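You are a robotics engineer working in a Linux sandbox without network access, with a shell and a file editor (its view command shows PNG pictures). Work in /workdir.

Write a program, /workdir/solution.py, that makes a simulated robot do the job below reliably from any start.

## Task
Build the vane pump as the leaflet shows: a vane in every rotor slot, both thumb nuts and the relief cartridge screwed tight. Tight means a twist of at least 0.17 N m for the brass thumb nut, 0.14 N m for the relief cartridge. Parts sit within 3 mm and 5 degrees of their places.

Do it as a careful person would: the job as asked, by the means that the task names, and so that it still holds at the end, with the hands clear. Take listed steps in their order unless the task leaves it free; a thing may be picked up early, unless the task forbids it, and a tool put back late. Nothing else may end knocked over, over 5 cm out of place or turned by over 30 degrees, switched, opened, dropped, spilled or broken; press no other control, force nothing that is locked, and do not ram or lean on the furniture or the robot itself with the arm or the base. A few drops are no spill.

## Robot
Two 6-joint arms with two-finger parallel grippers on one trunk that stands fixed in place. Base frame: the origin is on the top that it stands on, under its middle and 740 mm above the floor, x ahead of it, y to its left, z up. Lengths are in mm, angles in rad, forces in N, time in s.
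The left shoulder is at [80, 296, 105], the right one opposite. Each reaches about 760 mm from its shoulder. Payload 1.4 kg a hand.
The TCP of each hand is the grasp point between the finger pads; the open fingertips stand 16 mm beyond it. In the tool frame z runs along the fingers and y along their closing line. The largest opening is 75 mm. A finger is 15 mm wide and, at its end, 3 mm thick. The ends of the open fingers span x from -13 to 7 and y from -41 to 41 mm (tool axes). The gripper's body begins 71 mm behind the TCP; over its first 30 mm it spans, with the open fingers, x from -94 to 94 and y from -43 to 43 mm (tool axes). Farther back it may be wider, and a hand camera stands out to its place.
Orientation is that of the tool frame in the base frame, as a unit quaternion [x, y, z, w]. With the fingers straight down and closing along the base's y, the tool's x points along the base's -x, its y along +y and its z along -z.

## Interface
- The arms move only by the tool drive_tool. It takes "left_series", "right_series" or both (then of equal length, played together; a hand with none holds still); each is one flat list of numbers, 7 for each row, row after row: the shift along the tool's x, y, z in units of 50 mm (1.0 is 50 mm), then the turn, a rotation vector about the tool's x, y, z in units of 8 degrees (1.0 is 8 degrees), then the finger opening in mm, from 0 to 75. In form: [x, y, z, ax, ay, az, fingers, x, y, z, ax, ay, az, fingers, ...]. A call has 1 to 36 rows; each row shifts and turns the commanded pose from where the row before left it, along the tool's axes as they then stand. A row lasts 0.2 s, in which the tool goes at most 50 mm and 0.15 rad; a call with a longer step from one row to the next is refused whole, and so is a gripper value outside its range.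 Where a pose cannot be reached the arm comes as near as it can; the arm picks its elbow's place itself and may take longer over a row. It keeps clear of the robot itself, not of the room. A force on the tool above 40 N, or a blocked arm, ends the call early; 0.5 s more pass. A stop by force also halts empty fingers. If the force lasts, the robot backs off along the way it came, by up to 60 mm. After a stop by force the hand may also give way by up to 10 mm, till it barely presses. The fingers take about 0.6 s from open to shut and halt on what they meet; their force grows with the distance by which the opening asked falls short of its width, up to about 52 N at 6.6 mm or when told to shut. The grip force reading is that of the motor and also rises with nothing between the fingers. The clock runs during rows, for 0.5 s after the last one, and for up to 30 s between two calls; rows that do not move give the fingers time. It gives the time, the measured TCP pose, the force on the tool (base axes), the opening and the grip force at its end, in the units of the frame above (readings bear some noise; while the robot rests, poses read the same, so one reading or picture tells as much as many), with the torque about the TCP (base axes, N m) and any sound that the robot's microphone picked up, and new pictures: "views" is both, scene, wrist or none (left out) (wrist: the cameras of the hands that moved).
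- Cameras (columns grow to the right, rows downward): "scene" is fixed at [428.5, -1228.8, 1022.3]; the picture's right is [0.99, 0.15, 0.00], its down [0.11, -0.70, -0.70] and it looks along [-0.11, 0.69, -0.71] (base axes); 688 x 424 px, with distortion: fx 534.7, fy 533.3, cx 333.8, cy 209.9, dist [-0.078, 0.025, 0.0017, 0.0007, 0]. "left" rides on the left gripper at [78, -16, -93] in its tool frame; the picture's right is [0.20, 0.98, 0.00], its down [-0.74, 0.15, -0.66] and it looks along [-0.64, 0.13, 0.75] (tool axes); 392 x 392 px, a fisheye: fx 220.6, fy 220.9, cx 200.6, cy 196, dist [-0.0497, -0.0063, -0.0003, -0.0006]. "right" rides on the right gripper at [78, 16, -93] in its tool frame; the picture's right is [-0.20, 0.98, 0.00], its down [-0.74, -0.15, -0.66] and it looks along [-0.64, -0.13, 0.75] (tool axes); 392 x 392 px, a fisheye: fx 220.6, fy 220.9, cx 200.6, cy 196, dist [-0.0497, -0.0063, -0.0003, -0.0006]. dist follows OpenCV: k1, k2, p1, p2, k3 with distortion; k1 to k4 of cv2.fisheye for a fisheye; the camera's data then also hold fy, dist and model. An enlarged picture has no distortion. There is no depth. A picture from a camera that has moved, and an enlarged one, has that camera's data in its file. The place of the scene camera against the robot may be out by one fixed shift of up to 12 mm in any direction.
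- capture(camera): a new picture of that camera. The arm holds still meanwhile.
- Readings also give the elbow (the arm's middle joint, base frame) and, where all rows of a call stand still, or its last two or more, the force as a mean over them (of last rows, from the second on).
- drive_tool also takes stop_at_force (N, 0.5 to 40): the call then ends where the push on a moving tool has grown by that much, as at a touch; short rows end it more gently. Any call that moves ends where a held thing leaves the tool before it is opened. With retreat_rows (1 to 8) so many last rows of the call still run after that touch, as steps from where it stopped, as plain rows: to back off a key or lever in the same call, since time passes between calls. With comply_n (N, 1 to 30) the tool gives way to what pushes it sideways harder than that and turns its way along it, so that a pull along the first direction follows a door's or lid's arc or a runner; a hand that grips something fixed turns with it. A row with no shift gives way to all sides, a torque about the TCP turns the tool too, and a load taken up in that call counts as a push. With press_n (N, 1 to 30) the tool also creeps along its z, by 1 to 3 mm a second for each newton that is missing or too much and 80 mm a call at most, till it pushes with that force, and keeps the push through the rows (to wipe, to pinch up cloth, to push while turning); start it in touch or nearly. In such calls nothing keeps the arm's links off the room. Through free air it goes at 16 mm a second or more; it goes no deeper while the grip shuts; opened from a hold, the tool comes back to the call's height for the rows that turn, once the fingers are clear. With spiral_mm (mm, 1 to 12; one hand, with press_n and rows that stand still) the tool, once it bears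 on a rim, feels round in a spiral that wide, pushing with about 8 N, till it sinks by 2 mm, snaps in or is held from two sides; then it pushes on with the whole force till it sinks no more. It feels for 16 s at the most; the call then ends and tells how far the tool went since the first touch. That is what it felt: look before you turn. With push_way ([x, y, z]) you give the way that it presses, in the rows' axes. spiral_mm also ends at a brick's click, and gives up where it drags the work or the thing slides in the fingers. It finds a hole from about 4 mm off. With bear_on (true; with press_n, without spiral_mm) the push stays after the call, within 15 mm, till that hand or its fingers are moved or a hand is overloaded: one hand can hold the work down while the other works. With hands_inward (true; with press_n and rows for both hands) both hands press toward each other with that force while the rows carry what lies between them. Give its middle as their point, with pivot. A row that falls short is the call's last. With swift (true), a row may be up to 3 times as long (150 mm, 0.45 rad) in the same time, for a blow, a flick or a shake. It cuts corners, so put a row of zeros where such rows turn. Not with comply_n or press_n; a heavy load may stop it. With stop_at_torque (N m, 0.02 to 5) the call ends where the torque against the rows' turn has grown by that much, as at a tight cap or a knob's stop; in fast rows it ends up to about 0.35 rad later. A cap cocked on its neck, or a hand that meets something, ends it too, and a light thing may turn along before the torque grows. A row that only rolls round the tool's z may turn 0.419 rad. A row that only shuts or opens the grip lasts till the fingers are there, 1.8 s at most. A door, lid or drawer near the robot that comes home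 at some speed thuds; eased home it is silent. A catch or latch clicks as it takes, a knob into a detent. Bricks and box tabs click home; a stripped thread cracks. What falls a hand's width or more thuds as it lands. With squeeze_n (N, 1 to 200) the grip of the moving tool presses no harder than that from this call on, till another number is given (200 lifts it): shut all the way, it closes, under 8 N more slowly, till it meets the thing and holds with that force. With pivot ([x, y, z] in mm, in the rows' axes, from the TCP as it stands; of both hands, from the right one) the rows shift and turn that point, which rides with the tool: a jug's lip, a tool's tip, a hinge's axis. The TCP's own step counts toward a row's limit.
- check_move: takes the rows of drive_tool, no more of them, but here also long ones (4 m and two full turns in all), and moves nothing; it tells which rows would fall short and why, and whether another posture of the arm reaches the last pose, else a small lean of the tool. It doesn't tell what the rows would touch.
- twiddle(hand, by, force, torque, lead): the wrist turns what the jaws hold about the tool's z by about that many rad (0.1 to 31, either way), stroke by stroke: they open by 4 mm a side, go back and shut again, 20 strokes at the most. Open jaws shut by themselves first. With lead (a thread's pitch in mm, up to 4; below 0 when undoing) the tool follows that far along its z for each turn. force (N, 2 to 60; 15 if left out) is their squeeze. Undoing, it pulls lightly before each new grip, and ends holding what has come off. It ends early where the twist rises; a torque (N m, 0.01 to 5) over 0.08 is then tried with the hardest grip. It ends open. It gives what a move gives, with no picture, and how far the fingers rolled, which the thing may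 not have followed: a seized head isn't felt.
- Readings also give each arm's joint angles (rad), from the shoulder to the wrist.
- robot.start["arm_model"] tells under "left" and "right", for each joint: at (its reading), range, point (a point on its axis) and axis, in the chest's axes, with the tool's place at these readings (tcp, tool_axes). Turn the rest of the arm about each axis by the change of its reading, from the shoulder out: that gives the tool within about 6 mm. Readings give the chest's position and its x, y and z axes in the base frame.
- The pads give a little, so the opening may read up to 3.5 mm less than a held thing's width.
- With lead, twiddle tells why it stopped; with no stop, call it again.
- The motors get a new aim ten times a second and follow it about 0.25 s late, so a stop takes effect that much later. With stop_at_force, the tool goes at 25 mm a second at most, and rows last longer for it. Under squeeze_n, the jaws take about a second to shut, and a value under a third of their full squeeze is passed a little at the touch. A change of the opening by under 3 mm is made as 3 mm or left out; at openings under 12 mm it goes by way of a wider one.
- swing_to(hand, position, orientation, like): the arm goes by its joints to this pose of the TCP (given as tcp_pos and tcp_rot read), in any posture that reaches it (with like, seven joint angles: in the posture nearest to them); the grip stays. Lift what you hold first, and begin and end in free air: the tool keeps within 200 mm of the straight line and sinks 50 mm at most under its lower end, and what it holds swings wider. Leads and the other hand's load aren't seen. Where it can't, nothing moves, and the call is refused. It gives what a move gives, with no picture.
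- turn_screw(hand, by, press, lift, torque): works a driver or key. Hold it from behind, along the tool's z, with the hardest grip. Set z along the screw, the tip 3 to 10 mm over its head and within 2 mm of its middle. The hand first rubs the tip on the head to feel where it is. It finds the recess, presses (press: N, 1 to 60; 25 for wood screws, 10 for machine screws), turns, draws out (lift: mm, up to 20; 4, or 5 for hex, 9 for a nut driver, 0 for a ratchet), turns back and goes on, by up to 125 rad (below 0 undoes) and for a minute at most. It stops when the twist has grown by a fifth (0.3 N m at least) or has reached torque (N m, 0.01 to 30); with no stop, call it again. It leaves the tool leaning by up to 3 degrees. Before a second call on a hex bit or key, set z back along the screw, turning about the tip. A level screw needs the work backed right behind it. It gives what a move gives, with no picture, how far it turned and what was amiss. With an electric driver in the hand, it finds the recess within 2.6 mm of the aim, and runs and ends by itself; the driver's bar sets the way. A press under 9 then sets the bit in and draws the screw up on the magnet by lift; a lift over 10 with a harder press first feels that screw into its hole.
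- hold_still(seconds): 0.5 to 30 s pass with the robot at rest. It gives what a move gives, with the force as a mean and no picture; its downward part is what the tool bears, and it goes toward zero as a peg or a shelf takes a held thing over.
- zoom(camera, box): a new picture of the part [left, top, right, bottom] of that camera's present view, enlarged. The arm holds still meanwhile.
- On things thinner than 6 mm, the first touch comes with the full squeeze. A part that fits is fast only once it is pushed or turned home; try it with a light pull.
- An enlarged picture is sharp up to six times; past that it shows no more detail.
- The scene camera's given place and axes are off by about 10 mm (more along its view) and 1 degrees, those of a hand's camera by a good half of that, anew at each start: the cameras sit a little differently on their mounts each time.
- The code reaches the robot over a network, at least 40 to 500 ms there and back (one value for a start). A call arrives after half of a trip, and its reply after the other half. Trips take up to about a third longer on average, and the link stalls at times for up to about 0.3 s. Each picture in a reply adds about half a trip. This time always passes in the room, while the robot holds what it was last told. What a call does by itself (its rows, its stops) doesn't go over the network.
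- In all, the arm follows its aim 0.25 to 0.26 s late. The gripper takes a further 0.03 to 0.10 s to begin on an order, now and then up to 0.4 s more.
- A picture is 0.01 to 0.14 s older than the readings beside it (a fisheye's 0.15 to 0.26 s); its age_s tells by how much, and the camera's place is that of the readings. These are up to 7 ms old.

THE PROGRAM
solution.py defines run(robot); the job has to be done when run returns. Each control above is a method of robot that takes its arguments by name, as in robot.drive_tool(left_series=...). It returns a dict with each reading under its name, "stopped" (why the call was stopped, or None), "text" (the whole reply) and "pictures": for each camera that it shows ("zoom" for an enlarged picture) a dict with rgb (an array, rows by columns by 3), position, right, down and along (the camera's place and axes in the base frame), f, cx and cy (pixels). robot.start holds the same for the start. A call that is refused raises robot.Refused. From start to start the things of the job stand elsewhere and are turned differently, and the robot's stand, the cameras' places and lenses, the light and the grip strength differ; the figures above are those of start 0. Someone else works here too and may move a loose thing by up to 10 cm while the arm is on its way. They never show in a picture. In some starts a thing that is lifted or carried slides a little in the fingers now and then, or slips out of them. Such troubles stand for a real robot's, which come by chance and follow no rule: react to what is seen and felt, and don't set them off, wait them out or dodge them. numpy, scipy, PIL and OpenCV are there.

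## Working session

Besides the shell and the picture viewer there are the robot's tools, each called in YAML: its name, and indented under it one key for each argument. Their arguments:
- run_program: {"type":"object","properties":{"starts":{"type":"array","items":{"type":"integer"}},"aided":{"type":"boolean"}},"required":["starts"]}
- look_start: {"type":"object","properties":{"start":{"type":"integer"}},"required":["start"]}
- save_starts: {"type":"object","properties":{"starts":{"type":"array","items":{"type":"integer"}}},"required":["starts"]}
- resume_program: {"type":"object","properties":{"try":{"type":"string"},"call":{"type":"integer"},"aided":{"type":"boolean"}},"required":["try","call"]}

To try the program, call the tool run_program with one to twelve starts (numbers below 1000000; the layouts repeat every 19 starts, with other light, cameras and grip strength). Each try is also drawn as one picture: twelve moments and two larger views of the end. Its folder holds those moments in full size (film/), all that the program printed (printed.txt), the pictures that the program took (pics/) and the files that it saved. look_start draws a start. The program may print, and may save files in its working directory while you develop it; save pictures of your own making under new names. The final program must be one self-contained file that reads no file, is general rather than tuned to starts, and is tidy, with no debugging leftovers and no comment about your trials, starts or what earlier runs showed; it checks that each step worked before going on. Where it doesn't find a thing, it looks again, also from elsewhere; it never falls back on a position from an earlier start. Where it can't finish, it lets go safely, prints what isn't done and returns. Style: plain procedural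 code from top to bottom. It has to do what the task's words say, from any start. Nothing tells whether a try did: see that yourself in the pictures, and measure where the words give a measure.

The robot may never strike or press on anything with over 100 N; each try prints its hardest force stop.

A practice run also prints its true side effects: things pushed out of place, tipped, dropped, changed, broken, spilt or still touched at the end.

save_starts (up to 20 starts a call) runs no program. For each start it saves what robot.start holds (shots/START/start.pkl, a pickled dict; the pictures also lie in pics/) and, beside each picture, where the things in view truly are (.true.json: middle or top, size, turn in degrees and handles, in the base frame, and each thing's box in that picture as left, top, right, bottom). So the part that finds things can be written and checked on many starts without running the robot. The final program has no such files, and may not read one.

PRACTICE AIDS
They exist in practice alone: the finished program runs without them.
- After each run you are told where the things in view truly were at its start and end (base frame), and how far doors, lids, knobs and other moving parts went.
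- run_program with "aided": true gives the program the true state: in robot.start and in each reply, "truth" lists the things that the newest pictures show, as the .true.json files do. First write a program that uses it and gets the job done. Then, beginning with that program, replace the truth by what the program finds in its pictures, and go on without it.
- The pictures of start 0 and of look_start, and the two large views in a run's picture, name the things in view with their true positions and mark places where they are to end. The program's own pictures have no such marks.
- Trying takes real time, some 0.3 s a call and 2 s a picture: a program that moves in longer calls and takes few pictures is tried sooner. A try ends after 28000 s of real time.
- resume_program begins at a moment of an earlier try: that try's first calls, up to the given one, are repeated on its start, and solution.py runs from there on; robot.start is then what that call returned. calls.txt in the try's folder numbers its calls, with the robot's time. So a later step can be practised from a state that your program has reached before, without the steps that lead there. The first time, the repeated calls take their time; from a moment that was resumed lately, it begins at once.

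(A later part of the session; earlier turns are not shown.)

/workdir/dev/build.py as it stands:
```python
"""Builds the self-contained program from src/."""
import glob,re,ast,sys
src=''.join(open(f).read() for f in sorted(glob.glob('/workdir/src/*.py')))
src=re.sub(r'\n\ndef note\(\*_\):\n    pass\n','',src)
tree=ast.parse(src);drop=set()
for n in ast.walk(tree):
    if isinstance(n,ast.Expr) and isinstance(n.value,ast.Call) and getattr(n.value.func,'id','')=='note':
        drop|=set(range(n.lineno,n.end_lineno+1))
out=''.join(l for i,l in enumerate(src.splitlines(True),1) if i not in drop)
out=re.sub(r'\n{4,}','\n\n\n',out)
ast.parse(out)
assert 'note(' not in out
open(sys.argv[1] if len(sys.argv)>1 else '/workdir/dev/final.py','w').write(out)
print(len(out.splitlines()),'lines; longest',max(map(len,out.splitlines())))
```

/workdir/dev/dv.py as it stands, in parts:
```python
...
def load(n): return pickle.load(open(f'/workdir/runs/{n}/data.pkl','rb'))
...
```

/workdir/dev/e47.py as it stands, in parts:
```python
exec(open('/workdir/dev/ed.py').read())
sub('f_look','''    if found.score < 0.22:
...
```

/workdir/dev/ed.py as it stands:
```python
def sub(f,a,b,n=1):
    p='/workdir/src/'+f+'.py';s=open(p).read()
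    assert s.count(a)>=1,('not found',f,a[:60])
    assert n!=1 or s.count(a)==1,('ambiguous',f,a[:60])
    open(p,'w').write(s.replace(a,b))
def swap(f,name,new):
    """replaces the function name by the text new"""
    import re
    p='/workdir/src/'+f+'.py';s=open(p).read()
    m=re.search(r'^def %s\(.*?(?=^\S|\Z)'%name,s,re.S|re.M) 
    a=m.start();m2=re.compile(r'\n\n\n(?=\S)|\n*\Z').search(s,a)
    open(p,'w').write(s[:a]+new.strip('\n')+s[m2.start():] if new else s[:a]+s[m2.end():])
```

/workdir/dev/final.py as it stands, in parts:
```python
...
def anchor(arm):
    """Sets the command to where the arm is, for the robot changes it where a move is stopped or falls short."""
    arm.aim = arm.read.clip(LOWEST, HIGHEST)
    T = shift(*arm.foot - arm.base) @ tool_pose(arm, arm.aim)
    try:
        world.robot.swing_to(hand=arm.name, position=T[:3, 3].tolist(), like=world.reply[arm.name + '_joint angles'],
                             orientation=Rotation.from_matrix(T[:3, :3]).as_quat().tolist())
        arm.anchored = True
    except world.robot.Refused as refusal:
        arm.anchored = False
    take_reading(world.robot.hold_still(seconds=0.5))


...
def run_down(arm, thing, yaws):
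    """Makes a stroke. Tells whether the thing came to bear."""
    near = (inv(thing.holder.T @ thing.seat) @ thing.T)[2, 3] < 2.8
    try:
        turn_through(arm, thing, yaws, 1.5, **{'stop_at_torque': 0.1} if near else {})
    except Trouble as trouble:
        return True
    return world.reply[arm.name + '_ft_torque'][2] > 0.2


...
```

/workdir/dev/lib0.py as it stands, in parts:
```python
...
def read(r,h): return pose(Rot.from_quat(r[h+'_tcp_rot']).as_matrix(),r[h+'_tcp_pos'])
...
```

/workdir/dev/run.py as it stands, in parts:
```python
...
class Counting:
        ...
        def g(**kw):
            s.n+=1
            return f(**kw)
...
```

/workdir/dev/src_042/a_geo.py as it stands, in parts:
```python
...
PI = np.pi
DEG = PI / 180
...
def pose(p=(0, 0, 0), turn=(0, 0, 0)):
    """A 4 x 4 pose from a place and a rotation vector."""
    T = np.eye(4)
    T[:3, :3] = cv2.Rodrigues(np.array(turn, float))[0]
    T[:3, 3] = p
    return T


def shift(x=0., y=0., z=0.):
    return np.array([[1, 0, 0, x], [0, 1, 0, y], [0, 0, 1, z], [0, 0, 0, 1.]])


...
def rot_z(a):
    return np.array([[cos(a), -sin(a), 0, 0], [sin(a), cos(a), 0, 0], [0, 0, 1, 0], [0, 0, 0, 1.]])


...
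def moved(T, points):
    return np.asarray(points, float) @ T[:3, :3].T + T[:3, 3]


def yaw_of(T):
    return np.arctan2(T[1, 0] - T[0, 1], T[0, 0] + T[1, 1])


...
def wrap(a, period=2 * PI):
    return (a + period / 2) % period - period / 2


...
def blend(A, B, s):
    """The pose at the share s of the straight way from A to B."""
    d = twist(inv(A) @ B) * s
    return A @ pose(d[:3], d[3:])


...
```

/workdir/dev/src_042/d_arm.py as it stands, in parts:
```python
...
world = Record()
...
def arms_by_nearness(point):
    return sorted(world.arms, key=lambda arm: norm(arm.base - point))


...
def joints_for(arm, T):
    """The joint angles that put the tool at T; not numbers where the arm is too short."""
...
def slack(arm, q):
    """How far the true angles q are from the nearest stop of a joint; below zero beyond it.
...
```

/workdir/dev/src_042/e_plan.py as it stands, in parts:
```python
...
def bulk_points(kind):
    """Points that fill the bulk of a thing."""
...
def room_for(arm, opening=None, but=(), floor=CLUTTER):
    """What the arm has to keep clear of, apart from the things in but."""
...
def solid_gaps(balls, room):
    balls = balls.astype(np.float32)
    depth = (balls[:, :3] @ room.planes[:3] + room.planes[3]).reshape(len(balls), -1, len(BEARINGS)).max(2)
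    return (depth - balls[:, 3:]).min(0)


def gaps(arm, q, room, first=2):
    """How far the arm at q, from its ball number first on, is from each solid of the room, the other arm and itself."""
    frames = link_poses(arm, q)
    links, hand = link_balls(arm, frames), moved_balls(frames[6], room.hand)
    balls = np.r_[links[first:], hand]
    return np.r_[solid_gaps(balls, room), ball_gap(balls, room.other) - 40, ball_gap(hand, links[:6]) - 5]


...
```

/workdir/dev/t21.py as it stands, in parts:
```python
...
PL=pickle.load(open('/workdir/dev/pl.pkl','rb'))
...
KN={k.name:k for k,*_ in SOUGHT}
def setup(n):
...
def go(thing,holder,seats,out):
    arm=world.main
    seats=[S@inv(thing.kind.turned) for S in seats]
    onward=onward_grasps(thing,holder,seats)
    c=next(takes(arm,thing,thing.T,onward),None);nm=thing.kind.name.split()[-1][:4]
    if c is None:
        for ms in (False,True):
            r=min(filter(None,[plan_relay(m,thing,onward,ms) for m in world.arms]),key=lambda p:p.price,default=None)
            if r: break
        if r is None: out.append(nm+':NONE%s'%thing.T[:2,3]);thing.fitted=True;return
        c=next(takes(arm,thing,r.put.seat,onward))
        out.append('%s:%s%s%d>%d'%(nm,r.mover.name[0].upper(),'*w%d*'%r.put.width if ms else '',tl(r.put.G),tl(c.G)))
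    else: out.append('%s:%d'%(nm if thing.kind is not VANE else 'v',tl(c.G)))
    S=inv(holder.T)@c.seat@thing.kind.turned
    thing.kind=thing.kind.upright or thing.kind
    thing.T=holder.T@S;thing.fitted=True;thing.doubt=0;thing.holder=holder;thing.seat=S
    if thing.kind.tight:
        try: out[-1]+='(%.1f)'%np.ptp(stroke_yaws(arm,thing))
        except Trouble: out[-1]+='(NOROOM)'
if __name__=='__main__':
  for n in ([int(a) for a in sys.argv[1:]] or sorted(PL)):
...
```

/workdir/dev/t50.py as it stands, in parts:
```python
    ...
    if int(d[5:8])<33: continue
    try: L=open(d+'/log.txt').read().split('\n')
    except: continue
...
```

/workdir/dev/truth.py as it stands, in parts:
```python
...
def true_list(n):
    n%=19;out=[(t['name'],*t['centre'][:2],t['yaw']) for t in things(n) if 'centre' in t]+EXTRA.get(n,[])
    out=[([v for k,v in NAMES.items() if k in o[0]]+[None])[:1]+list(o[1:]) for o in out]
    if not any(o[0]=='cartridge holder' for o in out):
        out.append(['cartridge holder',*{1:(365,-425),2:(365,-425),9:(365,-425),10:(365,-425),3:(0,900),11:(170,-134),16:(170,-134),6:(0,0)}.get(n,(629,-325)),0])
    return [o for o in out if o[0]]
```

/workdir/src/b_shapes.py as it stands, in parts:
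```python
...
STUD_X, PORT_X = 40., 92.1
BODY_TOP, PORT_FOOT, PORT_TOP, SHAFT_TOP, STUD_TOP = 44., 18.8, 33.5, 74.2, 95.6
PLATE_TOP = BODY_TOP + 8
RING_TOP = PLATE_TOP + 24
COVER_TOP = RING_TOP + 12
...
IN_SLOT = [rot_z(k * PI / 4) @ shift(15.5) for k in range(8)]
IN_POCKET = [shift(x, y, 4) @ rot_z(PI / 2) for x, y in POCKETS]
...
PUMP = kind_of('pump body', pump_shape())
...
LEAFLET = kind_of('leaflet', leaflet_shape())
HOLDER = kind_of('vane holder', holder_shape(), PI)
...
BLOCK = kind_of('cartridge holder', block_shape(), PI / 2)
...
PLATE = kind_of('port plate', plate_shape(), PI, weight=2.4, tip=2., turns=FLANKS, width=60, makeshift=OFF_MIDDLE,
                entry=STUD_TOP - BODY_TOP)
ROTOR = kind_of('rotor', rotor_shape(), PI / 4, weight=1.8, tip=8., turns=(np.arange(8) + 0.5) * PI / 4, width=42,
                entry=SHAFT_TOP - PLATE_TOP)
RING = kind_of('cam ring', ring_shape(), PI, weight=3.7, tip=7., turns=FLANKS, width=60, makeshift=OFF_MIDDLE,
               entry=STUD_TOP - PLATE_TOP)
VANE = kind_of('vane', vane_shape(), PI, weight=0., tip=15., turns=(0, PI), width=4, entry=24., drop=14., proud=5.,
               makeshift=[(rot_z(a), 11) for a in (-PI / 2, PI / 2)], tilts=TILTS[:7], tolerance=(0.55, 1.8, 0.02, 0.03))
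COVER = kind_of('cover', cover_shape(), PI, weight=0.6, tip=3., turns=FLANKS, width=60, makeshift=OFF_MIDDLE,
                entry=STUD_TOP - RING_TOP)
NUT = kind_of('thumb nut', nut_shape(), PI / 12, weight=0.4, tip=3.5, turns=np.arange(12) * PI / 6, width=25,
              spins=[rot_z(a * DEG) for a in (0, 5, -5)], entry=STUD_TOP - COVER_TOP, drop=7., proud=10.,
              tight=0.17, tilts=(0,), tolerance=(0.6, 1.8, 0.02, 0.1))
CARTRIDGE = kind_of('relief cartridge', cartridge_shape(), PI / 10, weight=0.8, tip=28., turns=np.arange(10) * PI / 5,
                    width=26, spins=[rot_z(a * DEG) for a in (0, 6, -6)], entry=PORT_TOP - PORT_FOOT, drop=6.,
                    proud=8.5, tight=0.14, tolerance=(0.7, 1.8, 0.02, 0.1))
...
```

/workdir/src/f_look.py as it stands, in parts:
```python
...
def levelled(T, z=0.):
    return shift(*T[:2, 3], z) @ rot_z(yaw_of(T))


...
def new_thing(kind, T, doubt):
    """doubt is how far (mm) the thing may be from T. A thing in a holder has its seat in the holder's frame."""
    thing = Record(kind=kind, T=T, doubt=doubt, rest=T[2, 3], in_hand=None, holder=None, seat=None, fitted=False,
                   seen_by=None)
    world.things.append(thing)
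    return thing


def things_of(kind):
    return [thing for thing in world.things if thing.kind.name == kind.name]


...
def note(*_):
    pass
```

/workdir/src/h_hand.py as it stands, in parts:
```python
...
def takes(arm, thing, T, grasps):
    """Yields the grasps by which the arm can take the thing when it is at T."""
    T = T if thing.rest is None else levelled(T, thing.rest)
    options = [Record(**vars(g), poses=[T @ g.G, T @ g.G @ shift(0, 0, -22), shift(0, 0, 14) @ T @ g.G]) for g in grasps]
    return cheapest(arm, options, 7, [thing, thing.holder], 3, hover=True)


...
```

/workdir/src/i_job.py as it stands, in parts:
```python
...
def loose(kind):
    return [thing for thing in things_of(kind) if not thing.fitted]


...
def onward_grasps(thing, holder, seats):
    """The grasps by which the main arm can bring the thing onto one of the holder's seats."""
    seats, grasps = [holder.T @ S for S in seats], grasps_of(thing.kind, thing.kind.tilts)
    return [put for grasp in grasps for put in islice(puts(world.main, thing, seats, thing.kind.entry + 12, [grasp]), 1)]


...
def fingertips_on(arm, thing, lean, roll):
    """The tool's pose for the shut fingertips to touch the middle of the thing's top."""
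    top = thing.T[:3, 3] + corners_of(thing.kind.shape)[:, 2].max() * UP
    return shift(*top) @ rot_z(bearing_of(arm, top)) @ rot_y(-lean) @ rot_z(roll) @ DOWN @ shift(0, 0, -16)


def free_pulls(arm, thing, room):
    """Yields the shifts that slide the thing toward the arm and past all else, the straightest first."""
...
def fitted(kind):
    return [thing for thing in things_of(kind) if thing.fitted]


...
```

View /workdir/runs/044_start6/pics/000_scene.png

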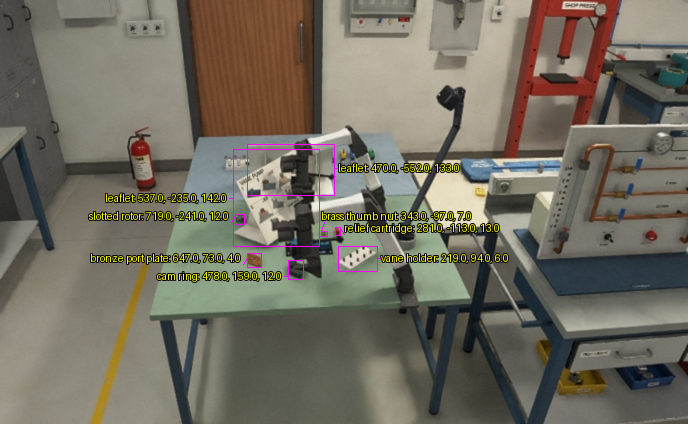

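```bash
cd /workdir; python - <<'P'
import json
for c in ('scene','left','right'):
    for t in (lambda j:j if isinstance(j,list) else j.get('things',j))(json.load(open(f'shots/6/pics/000_{c}.true.json'))):
        if c=='scene' or 1: print(c,{k:v for k,v in t.items() if k!='box'})
P
```

```text
scene {'name': 'bronze port plate', 'centre': [647.0, 73.0, 4.0], 'size': [100.0, 60.0, 8.0], 'yaw': 121.0, 'tilt': 0, 'foot_top_z': [0.0, 8.0]}
scene {'name': 'cam ring', 'centre': [478.0, 159.0, 12.0], 'size': [100.0, 60.0, 24.0], 'yaw': 113.0, 'tilt': 0, 'foot_top_z': [0.0, 24.0]}
scene {'name': 'slotted rotor', 'centre': [719.0, -241.0, 12.0], 'size': [42.0, 42.0, 24.0], 'yaw': -98.0, 'tilt': 0, 'foot_top_z': [0.0, 24.0]}
scene {'name': 'pump vane', 'centre': [252.0, 148.0, 16.0], 'size': [11.0, 4.0, 24.0], 'yaw': -50.0, 'tilt': 0, 'foot_top_z': [4.0, 28.0]}
scene {'name': 'pump vane', 'centre': [278.0, 117.0, 16.0], 'size': [11.0, 4.0, 24.0], 'yaw': -50.0, 'tilt': 0, 'foot_top_z': [4.0, 28.0]}
scene {'name': 'clear pump cover', 'centre': [528.0, -129.0, 6.0], 'size': [100.0, 60.0, 12.0], 'yaw': 154.0, 'tilt': 0, 'foot_top_z': [0.0, 12.0]}
scene {'name': 'brass thumb nut', 'centre': [343.0, -97.0, 7.0], 'size': [25.0, 25.0, 13.0], 'yaw': 28.0, 'tilt': 0, 'foot_top_z': [0.0, 13.0]}
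scene {'name': 'relief cartridge', 'centre': [281.0, -113.0, 13.0], 'size': [26.0, 26.0, 42.0], 'yaw': -95.0, 'tilt': 90, 'foot_top_z': [0.0, 26.0]}
scene {'name': 'leaflet', 'centre': [537.0, -235.0, 142.0], 'size': [420.0, 193.0, 265.0], 'yaw': -128.0, 'tilt': 2, 'foot_top_z': [0.0, 283.0]}
scene {'name': 'vane holder', 'centre': [219.0, 94.0, 6.0], 'size': [160.0, 70.0, 12.0], 'yaw': -140.0, 'tilt': 0, 'foot_top_z': [0.0, 12.0]}
scene {'name': 'leaflet', 'centre': [470.0, -552.0, 133.0], 'size': [420.0, 193.0, 265.0], 'yaw': 0.0, 'tilt': 0, 'foot_top_z': [0.0, 265.0]}
left {'name': 'bronze port plate', 'centre': [647.0, 73.0, 4.0], 'size': [100.0, 60.0, 8.0], 'yaw': 121.0, 'tilt': 0, 'foot_top_z': [0.0, 8.0]}
left {'name': 'cam ring', 'centre': [478.0, 159.0, 12.0], 'size': [100.0, 60.0, 24.0], 'yaw': 113.0, 'tilt': 0, 'foot_top_z': [0.0, 24.0]}
left {'name': 'slotted rotor', 'centre': [719.0, -241.0, 12.0], 'size': [42.0, 42.0, 24.0], 'yaw': -98.0, 'tilt': 0, 'foot_top_z': [0.0, 24.0]}
left {'name': 'pump vane', 'centre': [252.0, 148.0, 16.0], 'size': [11.0, 4.0, 24.0], 'yaw': -50.0, 'tilt': 0, 'foot_top_z': [4.0, 28.0]}
left {'name': 'pump vane', 'centre': [278.0, 117.0, 16.0], 'size': [11.0, 4.0, 24.0], 'yaw': -50.0, 'tilt': 0, 'foot_top_z': [4.0, 28.0]}
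left {'name': 'clear pump cover', 'centre': [528.0, -129.0, 6.0], 'size': [100.0, 60.0, 12.0], 'yaw': 154.0, 'tilt': 0, 'foot_top_z': [0.0, 12.0]}
left {'name': 'brass thumb nut', 'centre': [343.0, -97.0, 7.0], 'size': [25.0, 25.0, 13.0], 'yaw': 28.0, 'tilt': 0, 'foot_top_z': [0.0, 13.0]}
left {'name': 'relief cartridge', 'centre': [281.0, -113.0, 13.0], 'size': [26.0, 26.0, 42.0], 'yaw': -95.0, 'tilt': 90, 'foot_top_z': [0.0, 26.0]}
left {'name': 'leaflet', 'centre': [537.0, -235.0, 142.0], 'size': [420.0, 193.0, 265.0], 'yaw': -128.0, 'tilt': 2, 'foot_top_z': [0.0, 283.0]}
left {'name': 'vane holder', 'centre': [219.0, 94.0, 6.0], 'size': [160.0, 70.0, 12.0], 'yaw': -140.0, 'tilt': 0, 'foot_top_z': [0.0, 12.0]}
left {'name': 'leaflet', 'centre': [470.0, -552.0, 133.0], 'size': [420.0, 193.0, 265.0], 'yaw': 0.0, 'tilt': 0, 'foot_top_z': [0.0, 265.0]}
right {'name': 'bronze port plate', 'centre': [647.0, 73.0, 4.0], 'size': [100.0, 60.0, 8.0], 'yaw': 121.0, 'tilt': 0, 'foot_top_z': [0.0, 8.0]}
right {'name': 'cam ring', 'centre': [478.0, 159.0, 12.0], 'size': [100.0, 60.0, 24.0], 'yaw': 113.0, 'tilt': 0, 'foot_top_z': [0.0, 24.0]}
right {'name': 'slotted rotor', 'centre': [719.0, -241.0, 12.0], 'size': [42.0, 42.0, 24.0], 'yaw': -98.0, 'tilt': 0, 'foot_top_z': [0.0, 24.0]}
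right {'name': 'pump vane', 'centre': [252.0, 148.0, 16.0], 'size': [11.0, 4.0, 24.0], 'yaw': -50.0, 'tilt': 0, 'foot_top_z': [4.0, 28.0]}
right {'name': 'pump vane', 'centre': [278.0, 117.0, 16.0], 'size': [11.0, 4.0, 24.0], 'yaw': -50.0, 'tilt': 0, 'foot_top_z': [4.0, 28.0]}
right {'name': 'clear pump cover', 'centre': [528.0, -129.0, 6.0], 'size': [100.0, 60.0, 12.0], 'yaw': 154.0, 'tilt': 0, 'foot_top_z': [0.0, 12.0]}
right {'name': 'brass thumb nut', 'centre': [343.0, -97.0, 7.0], 'size': [25.0, 25.0, 13.0], 'yaw': 28.0, 'tilt': 0, 'foot_top_z': [0.0, 13.0]}
right {'name': 'relief cartridge', 'centre': [281.0, -113.0, 13.0], 'size': [26.0, 26.0, 42.0], 'yaw': -95.0, 'tilt': 90, 'foot_top_z': [0.0, 26.0]}
right {'name': 'leaflet', 'centre': [537.0, -235.0, 142.0], 'size': [420.0, 193.0, 265.0], 'yaw': -128.0, 'tilt': 2, 'foot_top_z': [0.0, 283.0]}
right {'name': 'vane holder', 'centre': [219.0, 94.0, 6.0], 'size': [160.0, 70.0, 12.0], 'yaw': -140.0, 'tilt': 0, 'foot_top_z': [0.0, 12.0]}
right {'name': 'leaflet', 'centre': [470.0, -552.0, 133.0], 'size': [420.0, 193.0, 265.0], 'yaw': 0.0, 'tilt': 0, 'foot_top_z': [0.0, 265.0]}
```

```bash
cd /workdir; cat dev/truth.py | head -30; python - <<'P'
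__name__='x'
exec(open('/workdir/dev/t21.py').read())
for n in sorted(PL):
    P,L=PL[n]; R=inv(levelled(P))@levelled(L)
    print(n,'pump',P[:2,3].round(),round(yaw_of(P)/DEG),'leaflet',L[:2,3].round(),round(yaw_of(L)/DEG),'rel',R[:2,3].round(),round(yaw_of(R)/DEG))
    print('    ',[(name.split()[-1][:4],*moved(inv(levelled(P)),(x,y,0))[:2].round().astype(int).tolist()) for name,x,y,yaw in true_list(n) if name!='vane'])
P
timeout 500 python dev/t21.py 6
```

```text
EXTRA={0:[('vane holder',503.5,-397,-51)],3:[('vane holder',514,-435,-66)],6:[('brass thumb nut',120,-177,120)],8:[('slotted rotor',87,124,128)],9:[('vane holder',212,-285,-76)],
11:[('vane holder',170,67,-165)],13:[('brass thumb nut',532,-437,130)],16:[('vane holder',157,29,-128)],18:[('vane holder',487,-428,-47)]}
NAMES={'plate':'port plate','rotor':'rotor','cam ring':'cam ring','pump vane':'vane','vane holder':'vane holder','cover':'cover','nut':'thumb nut','relief':'relief cartridge','cartridge holder':'cartridge holder'}
def true_list(n):
    n%=19;out=[(t['name'],*t['centre'][:2],t['yaw']) for t in things(n) if 'centre' in t]+EXTRA.get(n,[])
    out=[([v for k,v in NAMES.items() if k in o[0]]+[None])[:1]+list(o[1:]) for o in out]
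    if not any(o[0]=='cartridge holder' for o in out):
        out.append(['cartridge holder',*{1:(365,-425),2:(365,-425),9:(365,-425),10:(365,-425),3:(0,900),11:(170,-134),16:(170,-134),6:(0,0)}.get(n,(629,-325)),0])
    return [o for o in out if o[0]]
0 pump [ 314. -177.] -44 leaflet [ 479. -128.] -44 rel [ 84. 150.] 0
     [('plat', -85, -114), ('ring', -108, 96), ('roto', -242, 107), ('cove', -383, 155), ('nut', 439, -158), ('nut', 183, -128), ('cart', 253, 63), ('hold', 289, -26), ('hold', 329, 113)]
1 pump [298. -32.] -88 leaflet [521. -27.] -88 rel [  1. 223.] 0
     [('plat', -204, 25), ('ring', -96, 129), ('roto', 26, -110), ('cove', -346, 56), ('nut', 123, -82), ('nut', 115, 79), ('cart', 268, 92), ('hold', 339, -77), ('hold', 395, 57)]
2 pump [ 295. -170.] -90 leaflet [ 520. -195.] -90 rel [ 26. 226.] 0
     [('plat', -106, -169), ('ring', -13, 138), ('roto', -155, 75), ('cove', -348, 71), ('nut', 5, -197), ('nut', 216, 33), ('cart', 470, -73), ('hold', 296, -108), ('hold', 255, 70)]
3 pump [ 331. -181.] -44 leaflet [437. -46.] -47 rel [-17. 171.] -3
     [('plat', -43, -133), ('ring', -189, 65), ('roto', -176, -36), ('cove', -375, 22), ('nut', 176, -10), ('nut', 327, 171), ('cart', 293, 69), ('hold', 308, -56), ('hold', -988, 549)]
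4 pump [ 328. -209.] -44 leaflet [496. -59.] -44 rel [ 16. 225.] 0
     [('plat', -245, 141), ('ring', 58, 148), ('roto', -167, -17), ('cove', -401, 172), ('nut', -135, 122), ('nut', 145, 103), ('cart', 330, -46), ('hold', 195, -105), ('hold', 296, 128)]
5 pump [309. -97.] -45 leaflet [462.  56.] -48 rel [  2. 217.] -3
     [('plat', 12, 109), ('ring', 37, -125), ('roto', -187, -66), ('cove', -313, 67), ('nut', 479, -43), ('nut', 286, 152), ('cart', 349, -109), ('hold', 211, -121), ('hold', 388, 64)]
7 pump [ 322. -180.] -45 leaflet [ 523. -108.] -36 rel [ 91. 193.] 9
     [('plat', -162, -50), ('ring', -199, 81), ('roto', 110, 100), ('cove', -375, 69), ('nut', 394, -80), ('nut', 66, -145), ('cart', 461, 30), ('hold', 235, -94), ('hold', 320, 115)]
8 pump [ 327. -162.] -46 leaflet [495.  10.] -48 rel [ -6. 240.] -2
     [('plat', 15, -135), ('ring', -36, 167), ('cove', -218, 35), ('nut', 203, -213), ('nut', 151, -43), ('cart', 383, 156), ('hold', 191, 45), ('hold', 327, 102), ('roto', -372, 26)]
9 pump [287. -62.] -90 leaflet [513. -83.] -90 rel [ 22. 226.] 0
     [('plat', -231, -4), ('ring', 33, 145), ('roto', -17, -161), ('cove', -385, -49), ('nut', 393, 162), ('nut', 369, -166), ('cart', 194, 38), ('hold', 363, 76), ('hold', 223, -76)]
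10 pump [ 298. -136.] -89 leaflet [ 487. -149.] -97 rel [ 16. 189.] -8
     [('plat', 7, -223), ('ring', -170, 97), ('roto', -101, -81), ('cove', -277, 172), ('nut', 20, 102), ('nut', 174, 99), ('cart', 316, 164), ('hold', 309, -111), ('hold', 290, 62)]
11 pump [388. 171.] -134 leaflet [577.  46.] -134 rel [-42. 223.] 0
     [('plat', -179, 30), ('ring', 8, 126), ('roto', -57, -135), ('cove', -319, -63), ('nut', 289, -188), ('nut', 197, 173), ('cart', 437, -75), ('hold', 371, 56), ('hold', 226, -84)]
12 pump [ 342. -116.] -45 leaflet [479.  24.] -45 rel [  0. 196.] 0
     [('plat', 78, 108), ('ring', -120, -125), ('roto', -45, 94), ('cove', -195, 60), ('nut', 22, -141), ('nut', 306, 155), ('cart', 300, -22), ('hold', 290, -123), ('hold', 351, 52)]
13 pump [324. -97.] -45 leaflet [495.  47.] -45 rel [ 20. 223.] 0
     [('plat', -14, -193), ('ring', -35, 126), ('roto', -323, 153), ('cove', -143, -60), ('nut', 282, 95), ('cart', 483, 29), ('hold', 265, -76), ('hold', 377, 53), ('nut', 387, -95)]
15 pump [325. -98.] -46 leaflet [483.  30.] -51 rel [ 19. 202.] -6
     [('plat', 76, 92), ('ring', -156, -127), ('roto', -99, 105), ('cove', -325, 139), ('nut', 260, -143), ('nut', 441, 34), ('cart', 181, -16), ('hold', 315, -45), ('hold', 375, 58)]
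16 pump [388. 171.] -134 leaflet [577.  46.] -134 rel [-42. 223.] 0
     [('plat', 70, -177), ('ring', -231, -39), ('roto', -8, 73), ('cove', -403, 125), ('nut', 217, -201), ('nut', 268, 186), ('cart', 69, 106), ('hold', 371, 56), ('hold', 263, -67)]
17 pump [ 344. -202.] -45 leaflet [514. -58.] -45 rel [ 19. 222.] 0
     [('plat', -217, -10), ('ring', -409, 26), ('roto', -278, 89), ('cove', -70, 123), ('nut', 162, 55), ('nut', 246, 100), ('cart', -69, -86), ('hold', 118, -157), ('hold', 289, 113)]
18 pump [ 322. -195.] -45 leaflet [486. -49.] -44 rel [ 11. 219.] 1
     [('plat', 78, 131), ('ring', -258, -46), ('roto', -124, 88), ('cove', -313, 204), ('nut', 292, -158), ('nut', 169, 35), ('cart', 235, 49), ('hold', 281, -47), ('hold', 308, 126)]Traceback (most recent call last):
  File "/workdir/dev/t21.py", line 48, in <module>
    setup(n);t0=time.time();out=[];pump=world.pump
    ~~~~~^^^
  File "/workdir/dev/t21.py", line 17, in setup
    P=levelled(PL[n][0]);world.pump=new_thing(PUMP,P,0);world.leaflet=new_thing(LEAFLET,levelled(PL[n][1]),10)
               ~~^^^
KeyError: 6
```

```bash
cd /workdir; ls -d runs/*_start6 runs/*_start25 runs/*_start44 runs/*_start63 2>/dev/null; for d in runs/*_start6 runs/*_start25 runs/*_start44; do ls $d | tr '\n' ' '; echo; done; python - <<'P'
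from PIL import Image
import numpy as np
a=[np.array(Image.open(f'/workdir/shots/6/pics/000_{c}.png').convert('RGB').resize((900,900),Image.BICUBIC)) for c in ('left','right')]
Image.fromarray(np.hstack(a)).save('/workdir/v/a.png')
P
```

```text
runs/021_start25
runs/030_start25
runs/031_start44
runs/044_start6
pics 
calls.txt ck_found.pkl data.pkl film film.png found.pkl keep.pkl log.txt pics printed.txt solution.py 
pics 
calls.txt ck_s0.pkl ck_s1.pkl ck_s2.pkl ck_s3.pkl ck_s4.pkl data.pkl film film.png keep.pkl log.txt pics printed.txt solution.py 
```

View /workdir/v/a.png

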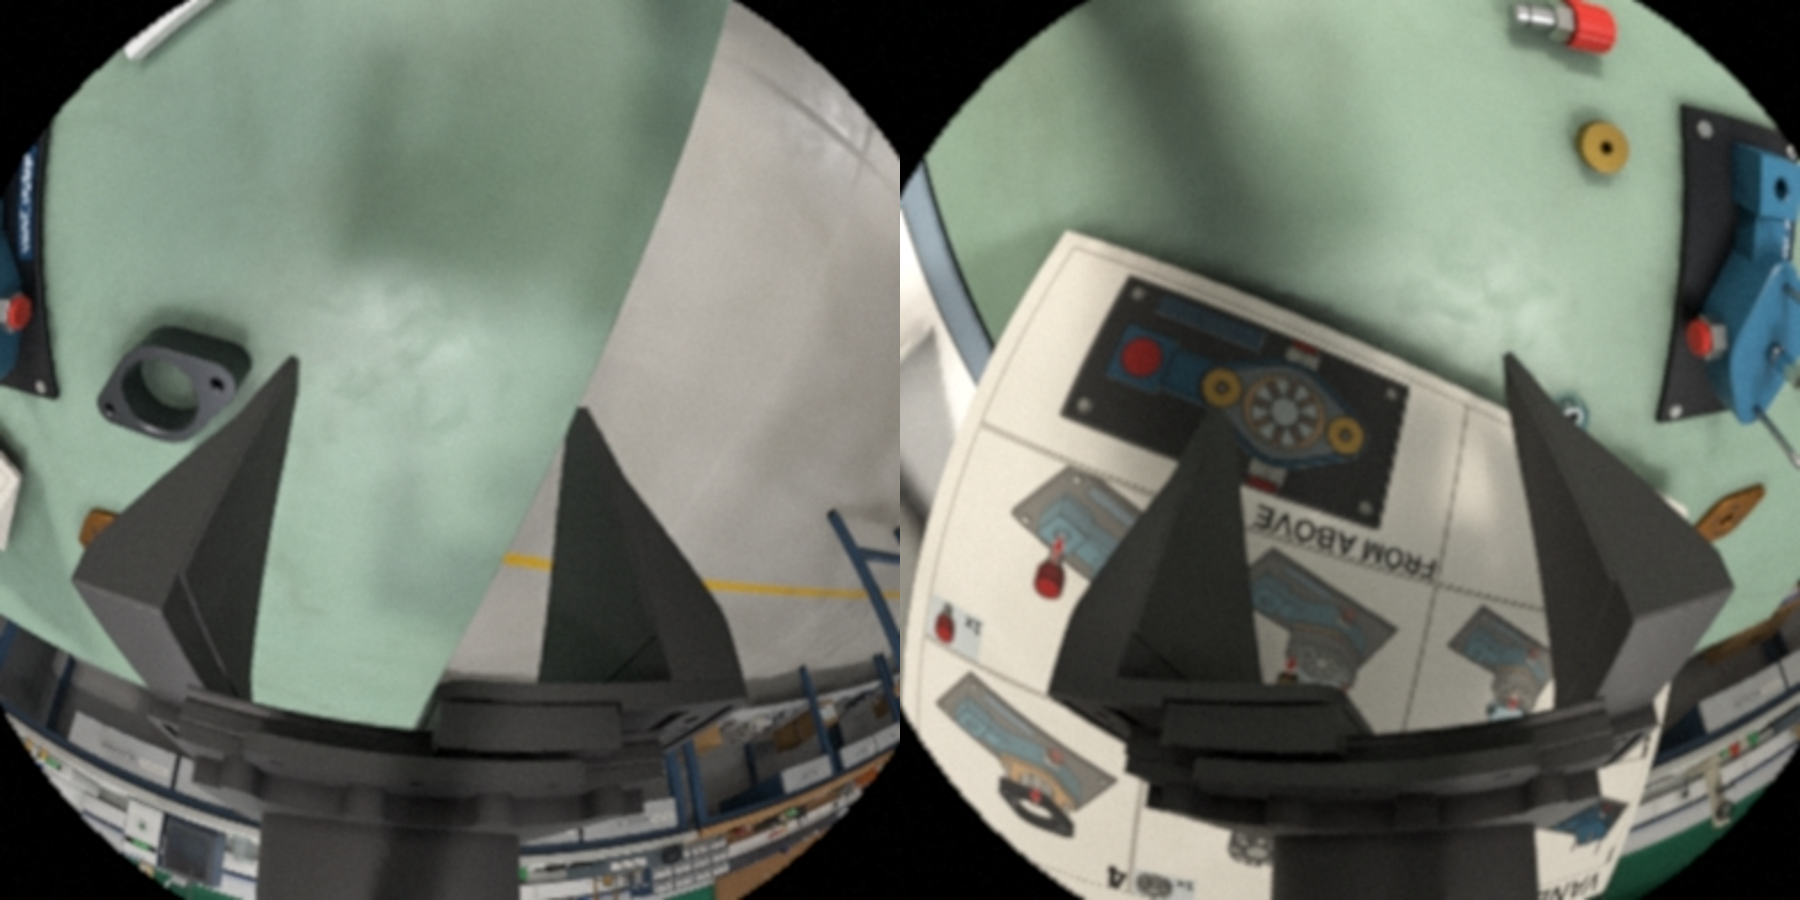

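```bash
cd /workdir; nproc; free -g | head -2; cat > dev/t54.py <<'P'
__name__='x'
exec(open('/workdir/dev/t21.py').read())
REG={'port plate':(-260,90,-225,150),'cam ring':(-410,70,-130,170),'rotor':(-375,110,-165,155),'cover':(-405,-70,-65,205),
     'thumb nut':(-135,480,-215,190),'relief cartridge':(-70,485,-110,165),'vane holder':(118,340,-160,45)}
def dragable(arm,thing):
    room=room_for(arm,0,[thing],0)
    for pull,lean,roll in product(free_pulls(arm,thing,room),np.arange(0.5,1.25,0.05),(0,1.2,-1.2,1.57,-1.57)):
        T=fingertips_on(arm,thing,lean,roll)
        if all(slack(arm,q)>0.15 and gaps(arm,q,room).min()>4 for q in [joints_for(arm,U@T) for U in (shift(0,0,45),np.eye(4),pull)]): return pull
def scatter(seed):
    rng=np.random.default_rng(seed);n=int(rng.choice([k for k in PL if k!=3]));setup(n)
    keep=[t for t in world.things if t.kind in (PUMP,LEAFLET,BLOCK)];world.things=keep;P=world.pump.T
    for name in ['vane holder','port plate','cam ring','rotor','cover','thumb nut','thumb nut','relief cartridge']:
        k=KN[name];a,b,c,d=REG[name]
        while True:
            p=moved(P,(rng.uniform(a,b),rng.uniform(c,d),k.rest));T=pose(p,(0,0,rng.uniform(-PI,PI) if k is not HOLDER else yaw_of(P)+rng.uniform(-.7,.7)))
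            if min(norm(p[:2]-x.foot[:2]) for x in world.arms)>670 or p[0]<50: continue
            room=room_for(world.main,0,[],0);body=np.pad(moved(T,bulk_points(k)),((0,0),(0,1)));g=solid_gaps(body,room)
            if g[1:].min()>18 and norm(p[:2])>60+k.radius: break
        t=new_thing(k,T,1)
        if k is HOLDER:
            for S in IN_POCKET: v=new_thing(VANE,T@S,0);v.holder,v.seat=t,S
    return n
_go=go
def go(thing,holder,seats,out):
    for k in range(4):
        _go(thing,holder,seats,out)
        if 'NONE' not in out[-1]: return
        near=arms_by_nearness(thing.T[:3,3])[0];d=norm(thing.T[:3,3]-near.base)
        pull=dragable(near,thing) if d>560 and thing.holder is None else None
        if pull is None or k==3:
            out[-1]+='d%d'%d
            if thing.kind is not VANE: thing.T=shift(0,0,-500)
            return
        out[-1]='drag';thing.fitted=False;thing.T=blend(thing.T,pull@thing.T,0.6)
def plan_all():
    out=[];pump=world.pump
    for k,h in ((PLATE,BODY_TOP),(ROTOR,PLATE_TOP),(RING,PLATE_TOP)):
        t=loose(k)[0];go(t,pump,[shift(0,0,h)@rot_z(a) for a in np.arange(0,6,k.period)],out)
        if t.T[2,3]<0: t.T=pump.T@shift(0,0,h)
    rotor=things_of(ROTOR)[0]
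    while loose(VANE):
        vanes=loose(VANE);slots=[[S,S@rot_z(PI)] for S in IN_SLOT if not any(v.holder is rotor and norm((v.seat-S)[:2,3])<5 for v in fitted(VANE))]
        onward=[onward_grasps(vanes[0],rotor,s) for s in slots]
        best=[[next(takes(world.main,v,v.T,g),None) for g in onward] for v in vanes]
        prices=np.array([[t.price if t else 99 for t in row] for row in best])
        i,j=min(zip(*linear_sum_assignment(prices)),key=lambda p:prices[p])
        go(vanes[i],rotor,slots[j],out)
    go(loose(COVER)[0],pump,[shift(0,0,RING_TOP)@rot_z(a) for a in (0,PI)],out)
    for x in (-40,40): go(min(loose(NUT),key=lambda t:norm(t.T[:3,3]-world.main.base)),pump,[shift(x,0,COVER_TOP)@rot_z(a*PI/6) for a in range(12)],out)
    go(loose(CARTRIDGE)[0],pump,[shift(PORT_X,0,PORT_FOOT)@rot_z(k*PI/8) for k in range(16)],out)
    return out
if len(sys.argv)>2:
  for seed in range(int(sys.argv[1]),int(sys.argv[2])):
    t0=time.time();n=scatter(seed);out=plan_all()
    print(seed,'L%d'%n,'BAD' if any('NO' in o for o in out) else 'ok ',' '.join(o for o in out if o not in ('v:0',)),'%.0fs'%(time.time()-t0),flush=True)
P
N=$(nproc); for i in $(seq 0 $((N>8?7:N-1))); do timeout 280 python dev/t54.py $((i*100)) $((i*100+99)) > /tmp/r$i.txt 2>&1 & done; wait; cat /tmp/r?.txt | wc -l; grep -h BAD /tmp/r?.txt | cut -c1-260; grep -h -A5 Traceback /tmp/r?.txt | head
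```

```text
2
               total        used        free      shared  buff/cache   available
Mem:               3           0           3           0           0           3
40
15 L7 BAD plat:NONE[ 159.3  -257.94]d140 roto:0 ring:0 v:10 v:10 v:10 v:10 cove:10 nut:0(4.2) nut:0(4.2) cart:35(2.4) 12s
```

```bash
cd /workdir; cat /tmp/r?.txt | sed 's/ v:[0-9]*//g; s/(4\.[0-9])//g' | cut -c1-200
```

```text
0 L18 ok  plat:0 roto:0 ring:0 cove:0 nut:R10>0 nut:R35>0 cart:R0>35(2.4) 20s
1 L10 ok  plat:0 roto:0 ring:0 cove:35 nut:0 nut:0 cart:R*w44*0>35(1.6) 14s
2 L18 ok  plat:0 roto:0 ring:0 cove:0 nut:0 nut:R44>0 cart:R*w44*44>35(2.4) 10s
3 L17 ok  plat:0 roto:0 ring:0 cove:0 nut:R20>0 nut:R35>0 cart:35(2.5) 10s
4 L15 ok  plat:0 roto:0 ring:0 cove:L0>0 nut:0 nut:R10>0 cart:R*w31*35>44(2.2) 12s
5 L13 ok  plat:0 roto:0 ring:0 cove:10 nut:0 nut:0 cart:R28>44(2.2) 9s
6 L10 ok  plat:0 roto:0 ring:L0>0 cove:35 nut:0 nut:0 cart:R0>44(1.6) 11s
7 L16 ok  plat:0 roto:35 ring:44 cove:20 nut:0 nut:L28>0 cart:R*w31*20>35(1.7) 12s
8 L15 ok  plat:0 roto:0 ring:20 vane:R*w11*10>0 vane:R*w11*20>0 cove:35 nut:R28>0 nut:R40>0 cart:35(2.2) 10s
9 L9 ok  plat:0 roto:0 ring:L0>0 vane:R*w11*35>0 vane:R35>0 vane:R*w11*0>0 cove:35 nut:0 nut:0 cart:R0>35(1.3) 18s
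10 L17 ok  plat:0 roto:0 ring:0 cove:0 nut:0 nut:R40>0 cart:R*w31*28>35(2.5) 11s
11 L2 ok  plat:10 roto:0 ring:35 cove:10 nut:0 nut:0 cart:R0>35(1.8) 14s
12 L12 ok  plat:0 roto:20 ring:28 cove:0 nut:0 nut:R20>0 cart:R0>35(2.4) 15s
13 L7 ok  plat:0 roto:0 ring:0 cove:0 nut:0 nut:0 cart:R*w44*0>35(2.4) 18s
14 L2 ok  plat:0 roto:0 ring:20 cove:35 nut:0 nut:0 cart:R10>35(1.8) 17s
15 L7 BAD plat:NONE[ 159.3  -257.94]d140 roto:0 ring:0 cove:10 nut:0 nut:0 cart:35(2.4) 12s
16 L11 ok  plat:0 roto:10 ring:40 cove:0 nut:0 nut:0 cart:L0>35(1.7) 16s
17 L15 ok  plat:0 roto:0 ring:0 cove:L20>0 nut:0 nut:R40>0 cart:R*w31*35>35(2.2) 17s
18 L7 ok  plat:0 roto:0 ring:0 cove:0 nut:0 nut:R40>0 cart:R0>35(2.4) 14s
19 L12 ok  plat:0 roto:10 ring:0 cove:0 nut:0 nut:0 cart:R28>35(2.3) 13s
100 L17 ok  plat:0 roto:0 ring:0 cove:0 nut:R35>0 nut:R35>0 cart:R10>35(2.5) 19s
101 L5 ok  plat:0 roto:0 ring:0 cove:0 nut:0 nut:0 cart:35(2.2) 11s
102 L10 ok  plat:0 roto:10 ring:0 cove:0 nut:0 nut:0 cart:35(1.6) 12s
103 L11 ok  plat:0 roto:20 ring:0 cove:20 nut:0 nut:R0>0 cart:L0>35(1.6) 19s
104 L15 ok  plat:0 roto:0 ring:0 cove:0 nut:R35>0 nut:R40>0 cart:R28>35(2.2) 13s
105 L5 ok  plat:0 roto:10 ring:0 cove:0 nut:0 nut:0 cart:R0>35(2.2) 11s
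106 L11 ok  plat:0 roto:0 ring:20 cove:20 nut:0 nut:L10>0 cart:35(1.7) 15s
107 L1 ok  plat:0 roto:28 ring:0 vane:R*w11*20>0 vane:R35>0 cove:L0>0 nut:0 nut:0 cart:35(1.2) 13s
108 L0 ok  plat:0 roto:20 ring:0 cove:0 nut:0 nut:0 cart:35(2.4) 9s
109 L11 ok  plat:0 roto:0 ring:35 cove:40 nut:0 nut:0 cart:R0>35(1.6) 11s
110 L12 ok  plat:0 roto:0 ring:0 cove:0 nut:R10>0 nut:R40>0 drag cart:R*w31*40>40(2.4) 12s
111 L10 ok  plat:0 roto:35 ring:20 cove:28 nut:0 nut:0 cart:35(1.6) 10s
112 L4 ok  plat:0 roto:0 ring:0 cove:0 nut:0 nut:0 cart:35(2.5) 10s
113 L5 ok  plat:0 roto:10 ring:20 cove:0 nut:0 nut:R35>0 cart:R10>35(2.2) 13s
114 L2 ok  plat:0 roto:28 ring:0 cove:L0>0 nut:0 nut:0 cart:R0>44(1.8) 12s
115 L13 ok  plat:0 roto:L10>0 ring:0 cove:0 nut:0 nut:R35>0 cart:R*w31*10>35(2.2) 17s
116 L4 ok  plat:0 roto:0 ring:0 vane:R*w11*20>0 vane:R*w11*20>0 vane:R*w11*20>0 vane:R*w11*20>0 vane:R*w11*35>0 vane:R*w11*28>0 cove:0 nut:0 nut:R44>0 cart:35(2.5) 13s
117 L2 ok  plat:0 roto:28 ring:0 vane:R*w11*0>0 cove:10 nut:0 nut:0 cart:35(1.8) 16s
118 L9 ok  plat:28 roto:20 ring:0 cove:L0>0 nut:0 nut:0 cart:35(1.3) 13s
119 L9 ok  plat:20 roto:L0>0 ring:L0>0 cove:20 nut:0 nut:0 cart:R0>35(1.2) 17s
```

```bash
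cd /workdir; grep -H " relay \| drag " runs/0[2-4]*/log.txt | sed 's/runs\///; s/\/log.txt//' | awk '{ $2=""; print }' | sed -E 's/tilt ([0-9]+)\.[0-9]*/tilt \1/; s/\[.*//' | awk '{k=$0; sub(/^[^ ]+ +/,"",k); gsub(/tilt [0-9]+ /,"",k); gsub(/drag.*/,"drag",k); a[k]=a[k]" "$1} END{for(k in a) print k, a[k]}' | sed 's/_start/:/g' | cut -c1-330 | sort; python - <<'P'
__name__='x'
exec(open('/workdir/dev/t21.py').read())
print([(n,[round(wrap((yaw*DEG-yaw_of(PL[n][0])),PI)/DEG) for name,x,y,yaw in true_list(n) if name=='vane holder']) for n in PL])
P
```

```text
0.7000000000000002 1.57   043:160:1596.2
0.7500000000000002 1.57   043:160:1481.5
1.0500000000000005 1.57   033:111:1135.1 033:130:1051.0
cover left 60   029:61:1344.3 029:61:1459.2 038:142:1014.0 043:153:1076.6
drag  038:149:
relay cam ring right 60   043:152:
relay cover left 32.0   024:38:
relay cover left 60   024:39: 031:58: 031:85: 031:91: 033:110: 033:99: 038:134: 038:136: 038:137: 038:140: 038:148: 043:152: 043:152: 043:153: 043:156: 043:159: 043:161:
relay cover right 60   043:152:
relay relief cartridge right 26   041:0: 041:0: 041:2:
relay rotor left 42   029:65:
relay thumb nut left 25   024:49: 029:87: 041:11: 041:11: 041:11: 041:11:
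relay thumb nut right 25   028:59: 029:64: 031:62: 031:62: 031:69: 031:78: 033:100: 038:144: 038:145: 043:154: 043:155: 043:157: 043:163: 043:164:
relay vane left 11   031:73:
relay vane right 11   029:66: 031:54: 033:111: 033:130: 038:149:
relay vane right 4   029:66: 029:66: 031:85: 038:142: 043:161:
relief cartridge left 26   033:111:2059.0 033:130:1958.0 038:144:1697.0 038:149:1838.0
relief cartridge right 26   024:39:1451.8 024:41:1471.2 024:49:1410.1 029:57:1541.6 029:70:1821.5 029:75:2012.0 029:87:1622.2 031:58:1433.6 031:69:1347.0 031:79:1397.0 033:103:1316.5 033:106:1427.3 033:108:1382.0 033:113:1370.8 038:134:1368.3 038:144:1605.2 038:148:1681.4 038:151:1368.4 043:152:1622.6 043:153:1959.2 043:155:1751
relief cartridge right 31   029:60:2349.6 029:64:1327.8 033:102:1423.2 033:102:1460.6 038:140:1458.5 043:159:1851.0 043:160:1541.1
relief cartridge right 44   033:103:1259.9
thumb nut right 25   024:41:1106.4 024:49:1041.4 024:50:1024.4 029:57:1175.0 029:60:1883.8 029:70:1286.6 029:70:1337.2 029:74:1198.3 029:74:1245.8 029:74:1304.5 031:62:1059.8 031:62:1092.0 031:62:1165.6 031:79:1003.7 031:79:1042.9 033:100:1130.8 033:102:1084.0 033:106:1051.9 033:108:1017.6 033:110:1125.9 033:111:1625.5 033:112:1
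[(0, [-7]), (1, [-3]), (2, [33]), (3, [-22]), (4, [-31]), (5, [37]), (8, [9]), (9, [14]), (10, [0]), (11, [-31]), (12, [19]), (13, [-23]), (15, [11]), (17, [-8]), (18, [-2]), (7, [-26]), (16, [6])]
```

```bash
cd /workdir; cat >> dev/build.py <<'P'
# leftovers
t=ast.parse(out);top={}
loads={n.id for n in ast.walk(t) if isinstance(n,ast.Name) and isinstance(n.ctx,ast.Load)}
for n in t.body:
    if isinstance(n,(ast.FunctionDef,ast.ClassDef)) and n.name not in loads and n.name!='run': print('unused',n.name)
    if isinstance(n,(ast.Import,ast.ImportFrom)):
        for a in n.names:
            if (a.asname or a.name) not in loads: print('unused import',a.name)
    if isinstance(n,ast.Assign):
        for m in ast.walk(n):
            if isinstance(m,ast.Name) and isinstance(m.ctx,ast.Store) and m.id not in loads: print('unused',m.id)
    if isinstance(n,ast.FunctionDef):
        L={m.id for m in ast.walk(n) if isinstance(m,ast.Name) and isinstance(m.ctx,ast.Load)}
        S={m.id for m in ast.walk(n) if isinstance(m,ast.Name) and isinstance(m.ctx,ast.Store)}|{a.arg for a in n.args.args}|{m.name for m in ast.walk(n) if isinstance(m,ast.ExceptHandler) and m.name}
        if S-L-{'_'}: print('unused in',n.name,S-L-{'_'})
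        import builtins
        G={m.id for k in t.body if isinstance(k,ast.Assign) for m in ast.walk(k) if isinstance(m,ast.Name)}|{k.name for k in t.body if hasattr(k,'name')}|{a.asname or a.name for k in t.body if isinstance(k,(ast.Import,ast.ImportFrom)) for a in k.names}
        S|={a.arg for m in ast.walk(n) if isinstance(m,ast.arguments) for a in m.args+[x for x in (m.vararg,m.kwarg) if x]}|{m.name for m in ast.walk(n) if isinstance(m,ast.FunctionDef)}
        if L-S-G-set(dir(builtins)): print('UNDEFINED in',n.name,L-S-G-set(dir(builtins)))
P
python - <<'P'
exec(open('/workdir/dev/ed.py').read())
sub('d_arm',"except world.robot.Refused as refusal:\n        note('ANCHOR', arm.read, refusal)","except world.robot.Refused:\n        note('ANCHOR', arm.read)")
sub('j_screw',"except Trouble as trouble:\n        note('stroke stopped', trouble, ","except Trouble:\n        note('stroke stopped', world.reply['stopped'], ")
P
python dev/build.py; awk 'length>125{print FILENAME":"FNR": "length}' dev/final.py; grep -n "\.length\b\|length=" dev/final.py | head -20
```

```text
2358 lines; longest 128
UNDEFINED in solid {'step'}
unused _
unused in search {'score'}
dev/final.py:1303: 126
dev/final.py:1366: 127
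dev/final.py:1469: 128
dev/final.py:1509: 128
dev/final.py:1768: 126
492:    return Record(J=np.c_[pull, np.cross(rows[:, :3], pull)], length=2 * half, row=i, point=j,
501:    return weights / np.maximum(claimed / (pairs.length + 0.5), 1)[pairs.row]
514:    result = Record(T=T, score=0., length=0., cov=inv(prior))
524:        length = sum(pairs.length.sum() for pairs in paired)
536:        result = Record(T=T, score=found / length, length=length, cov=inv(info))
1259:    return found.score * min(found.length / length, 1)
1262:def best_fit(sights, starts, spread, widths=(5, 3, 2, 1.3, 0.9, 0.7), length=1.):
1365:    length = 0.75 * fit(sights[0], pads, spread, (0.7,)).length + 1
1438:        pumps = [found for view, screens in sights for found in pumps_in(view, screens) if found.length > 250]
1534:            if found.score > score and found.length > 150:
2049:        found = Record(T=shift(0, 0, max(vane_height(view, seat), 0)) @ seat, score=vane_shows(view, seat, False), length=0)
```

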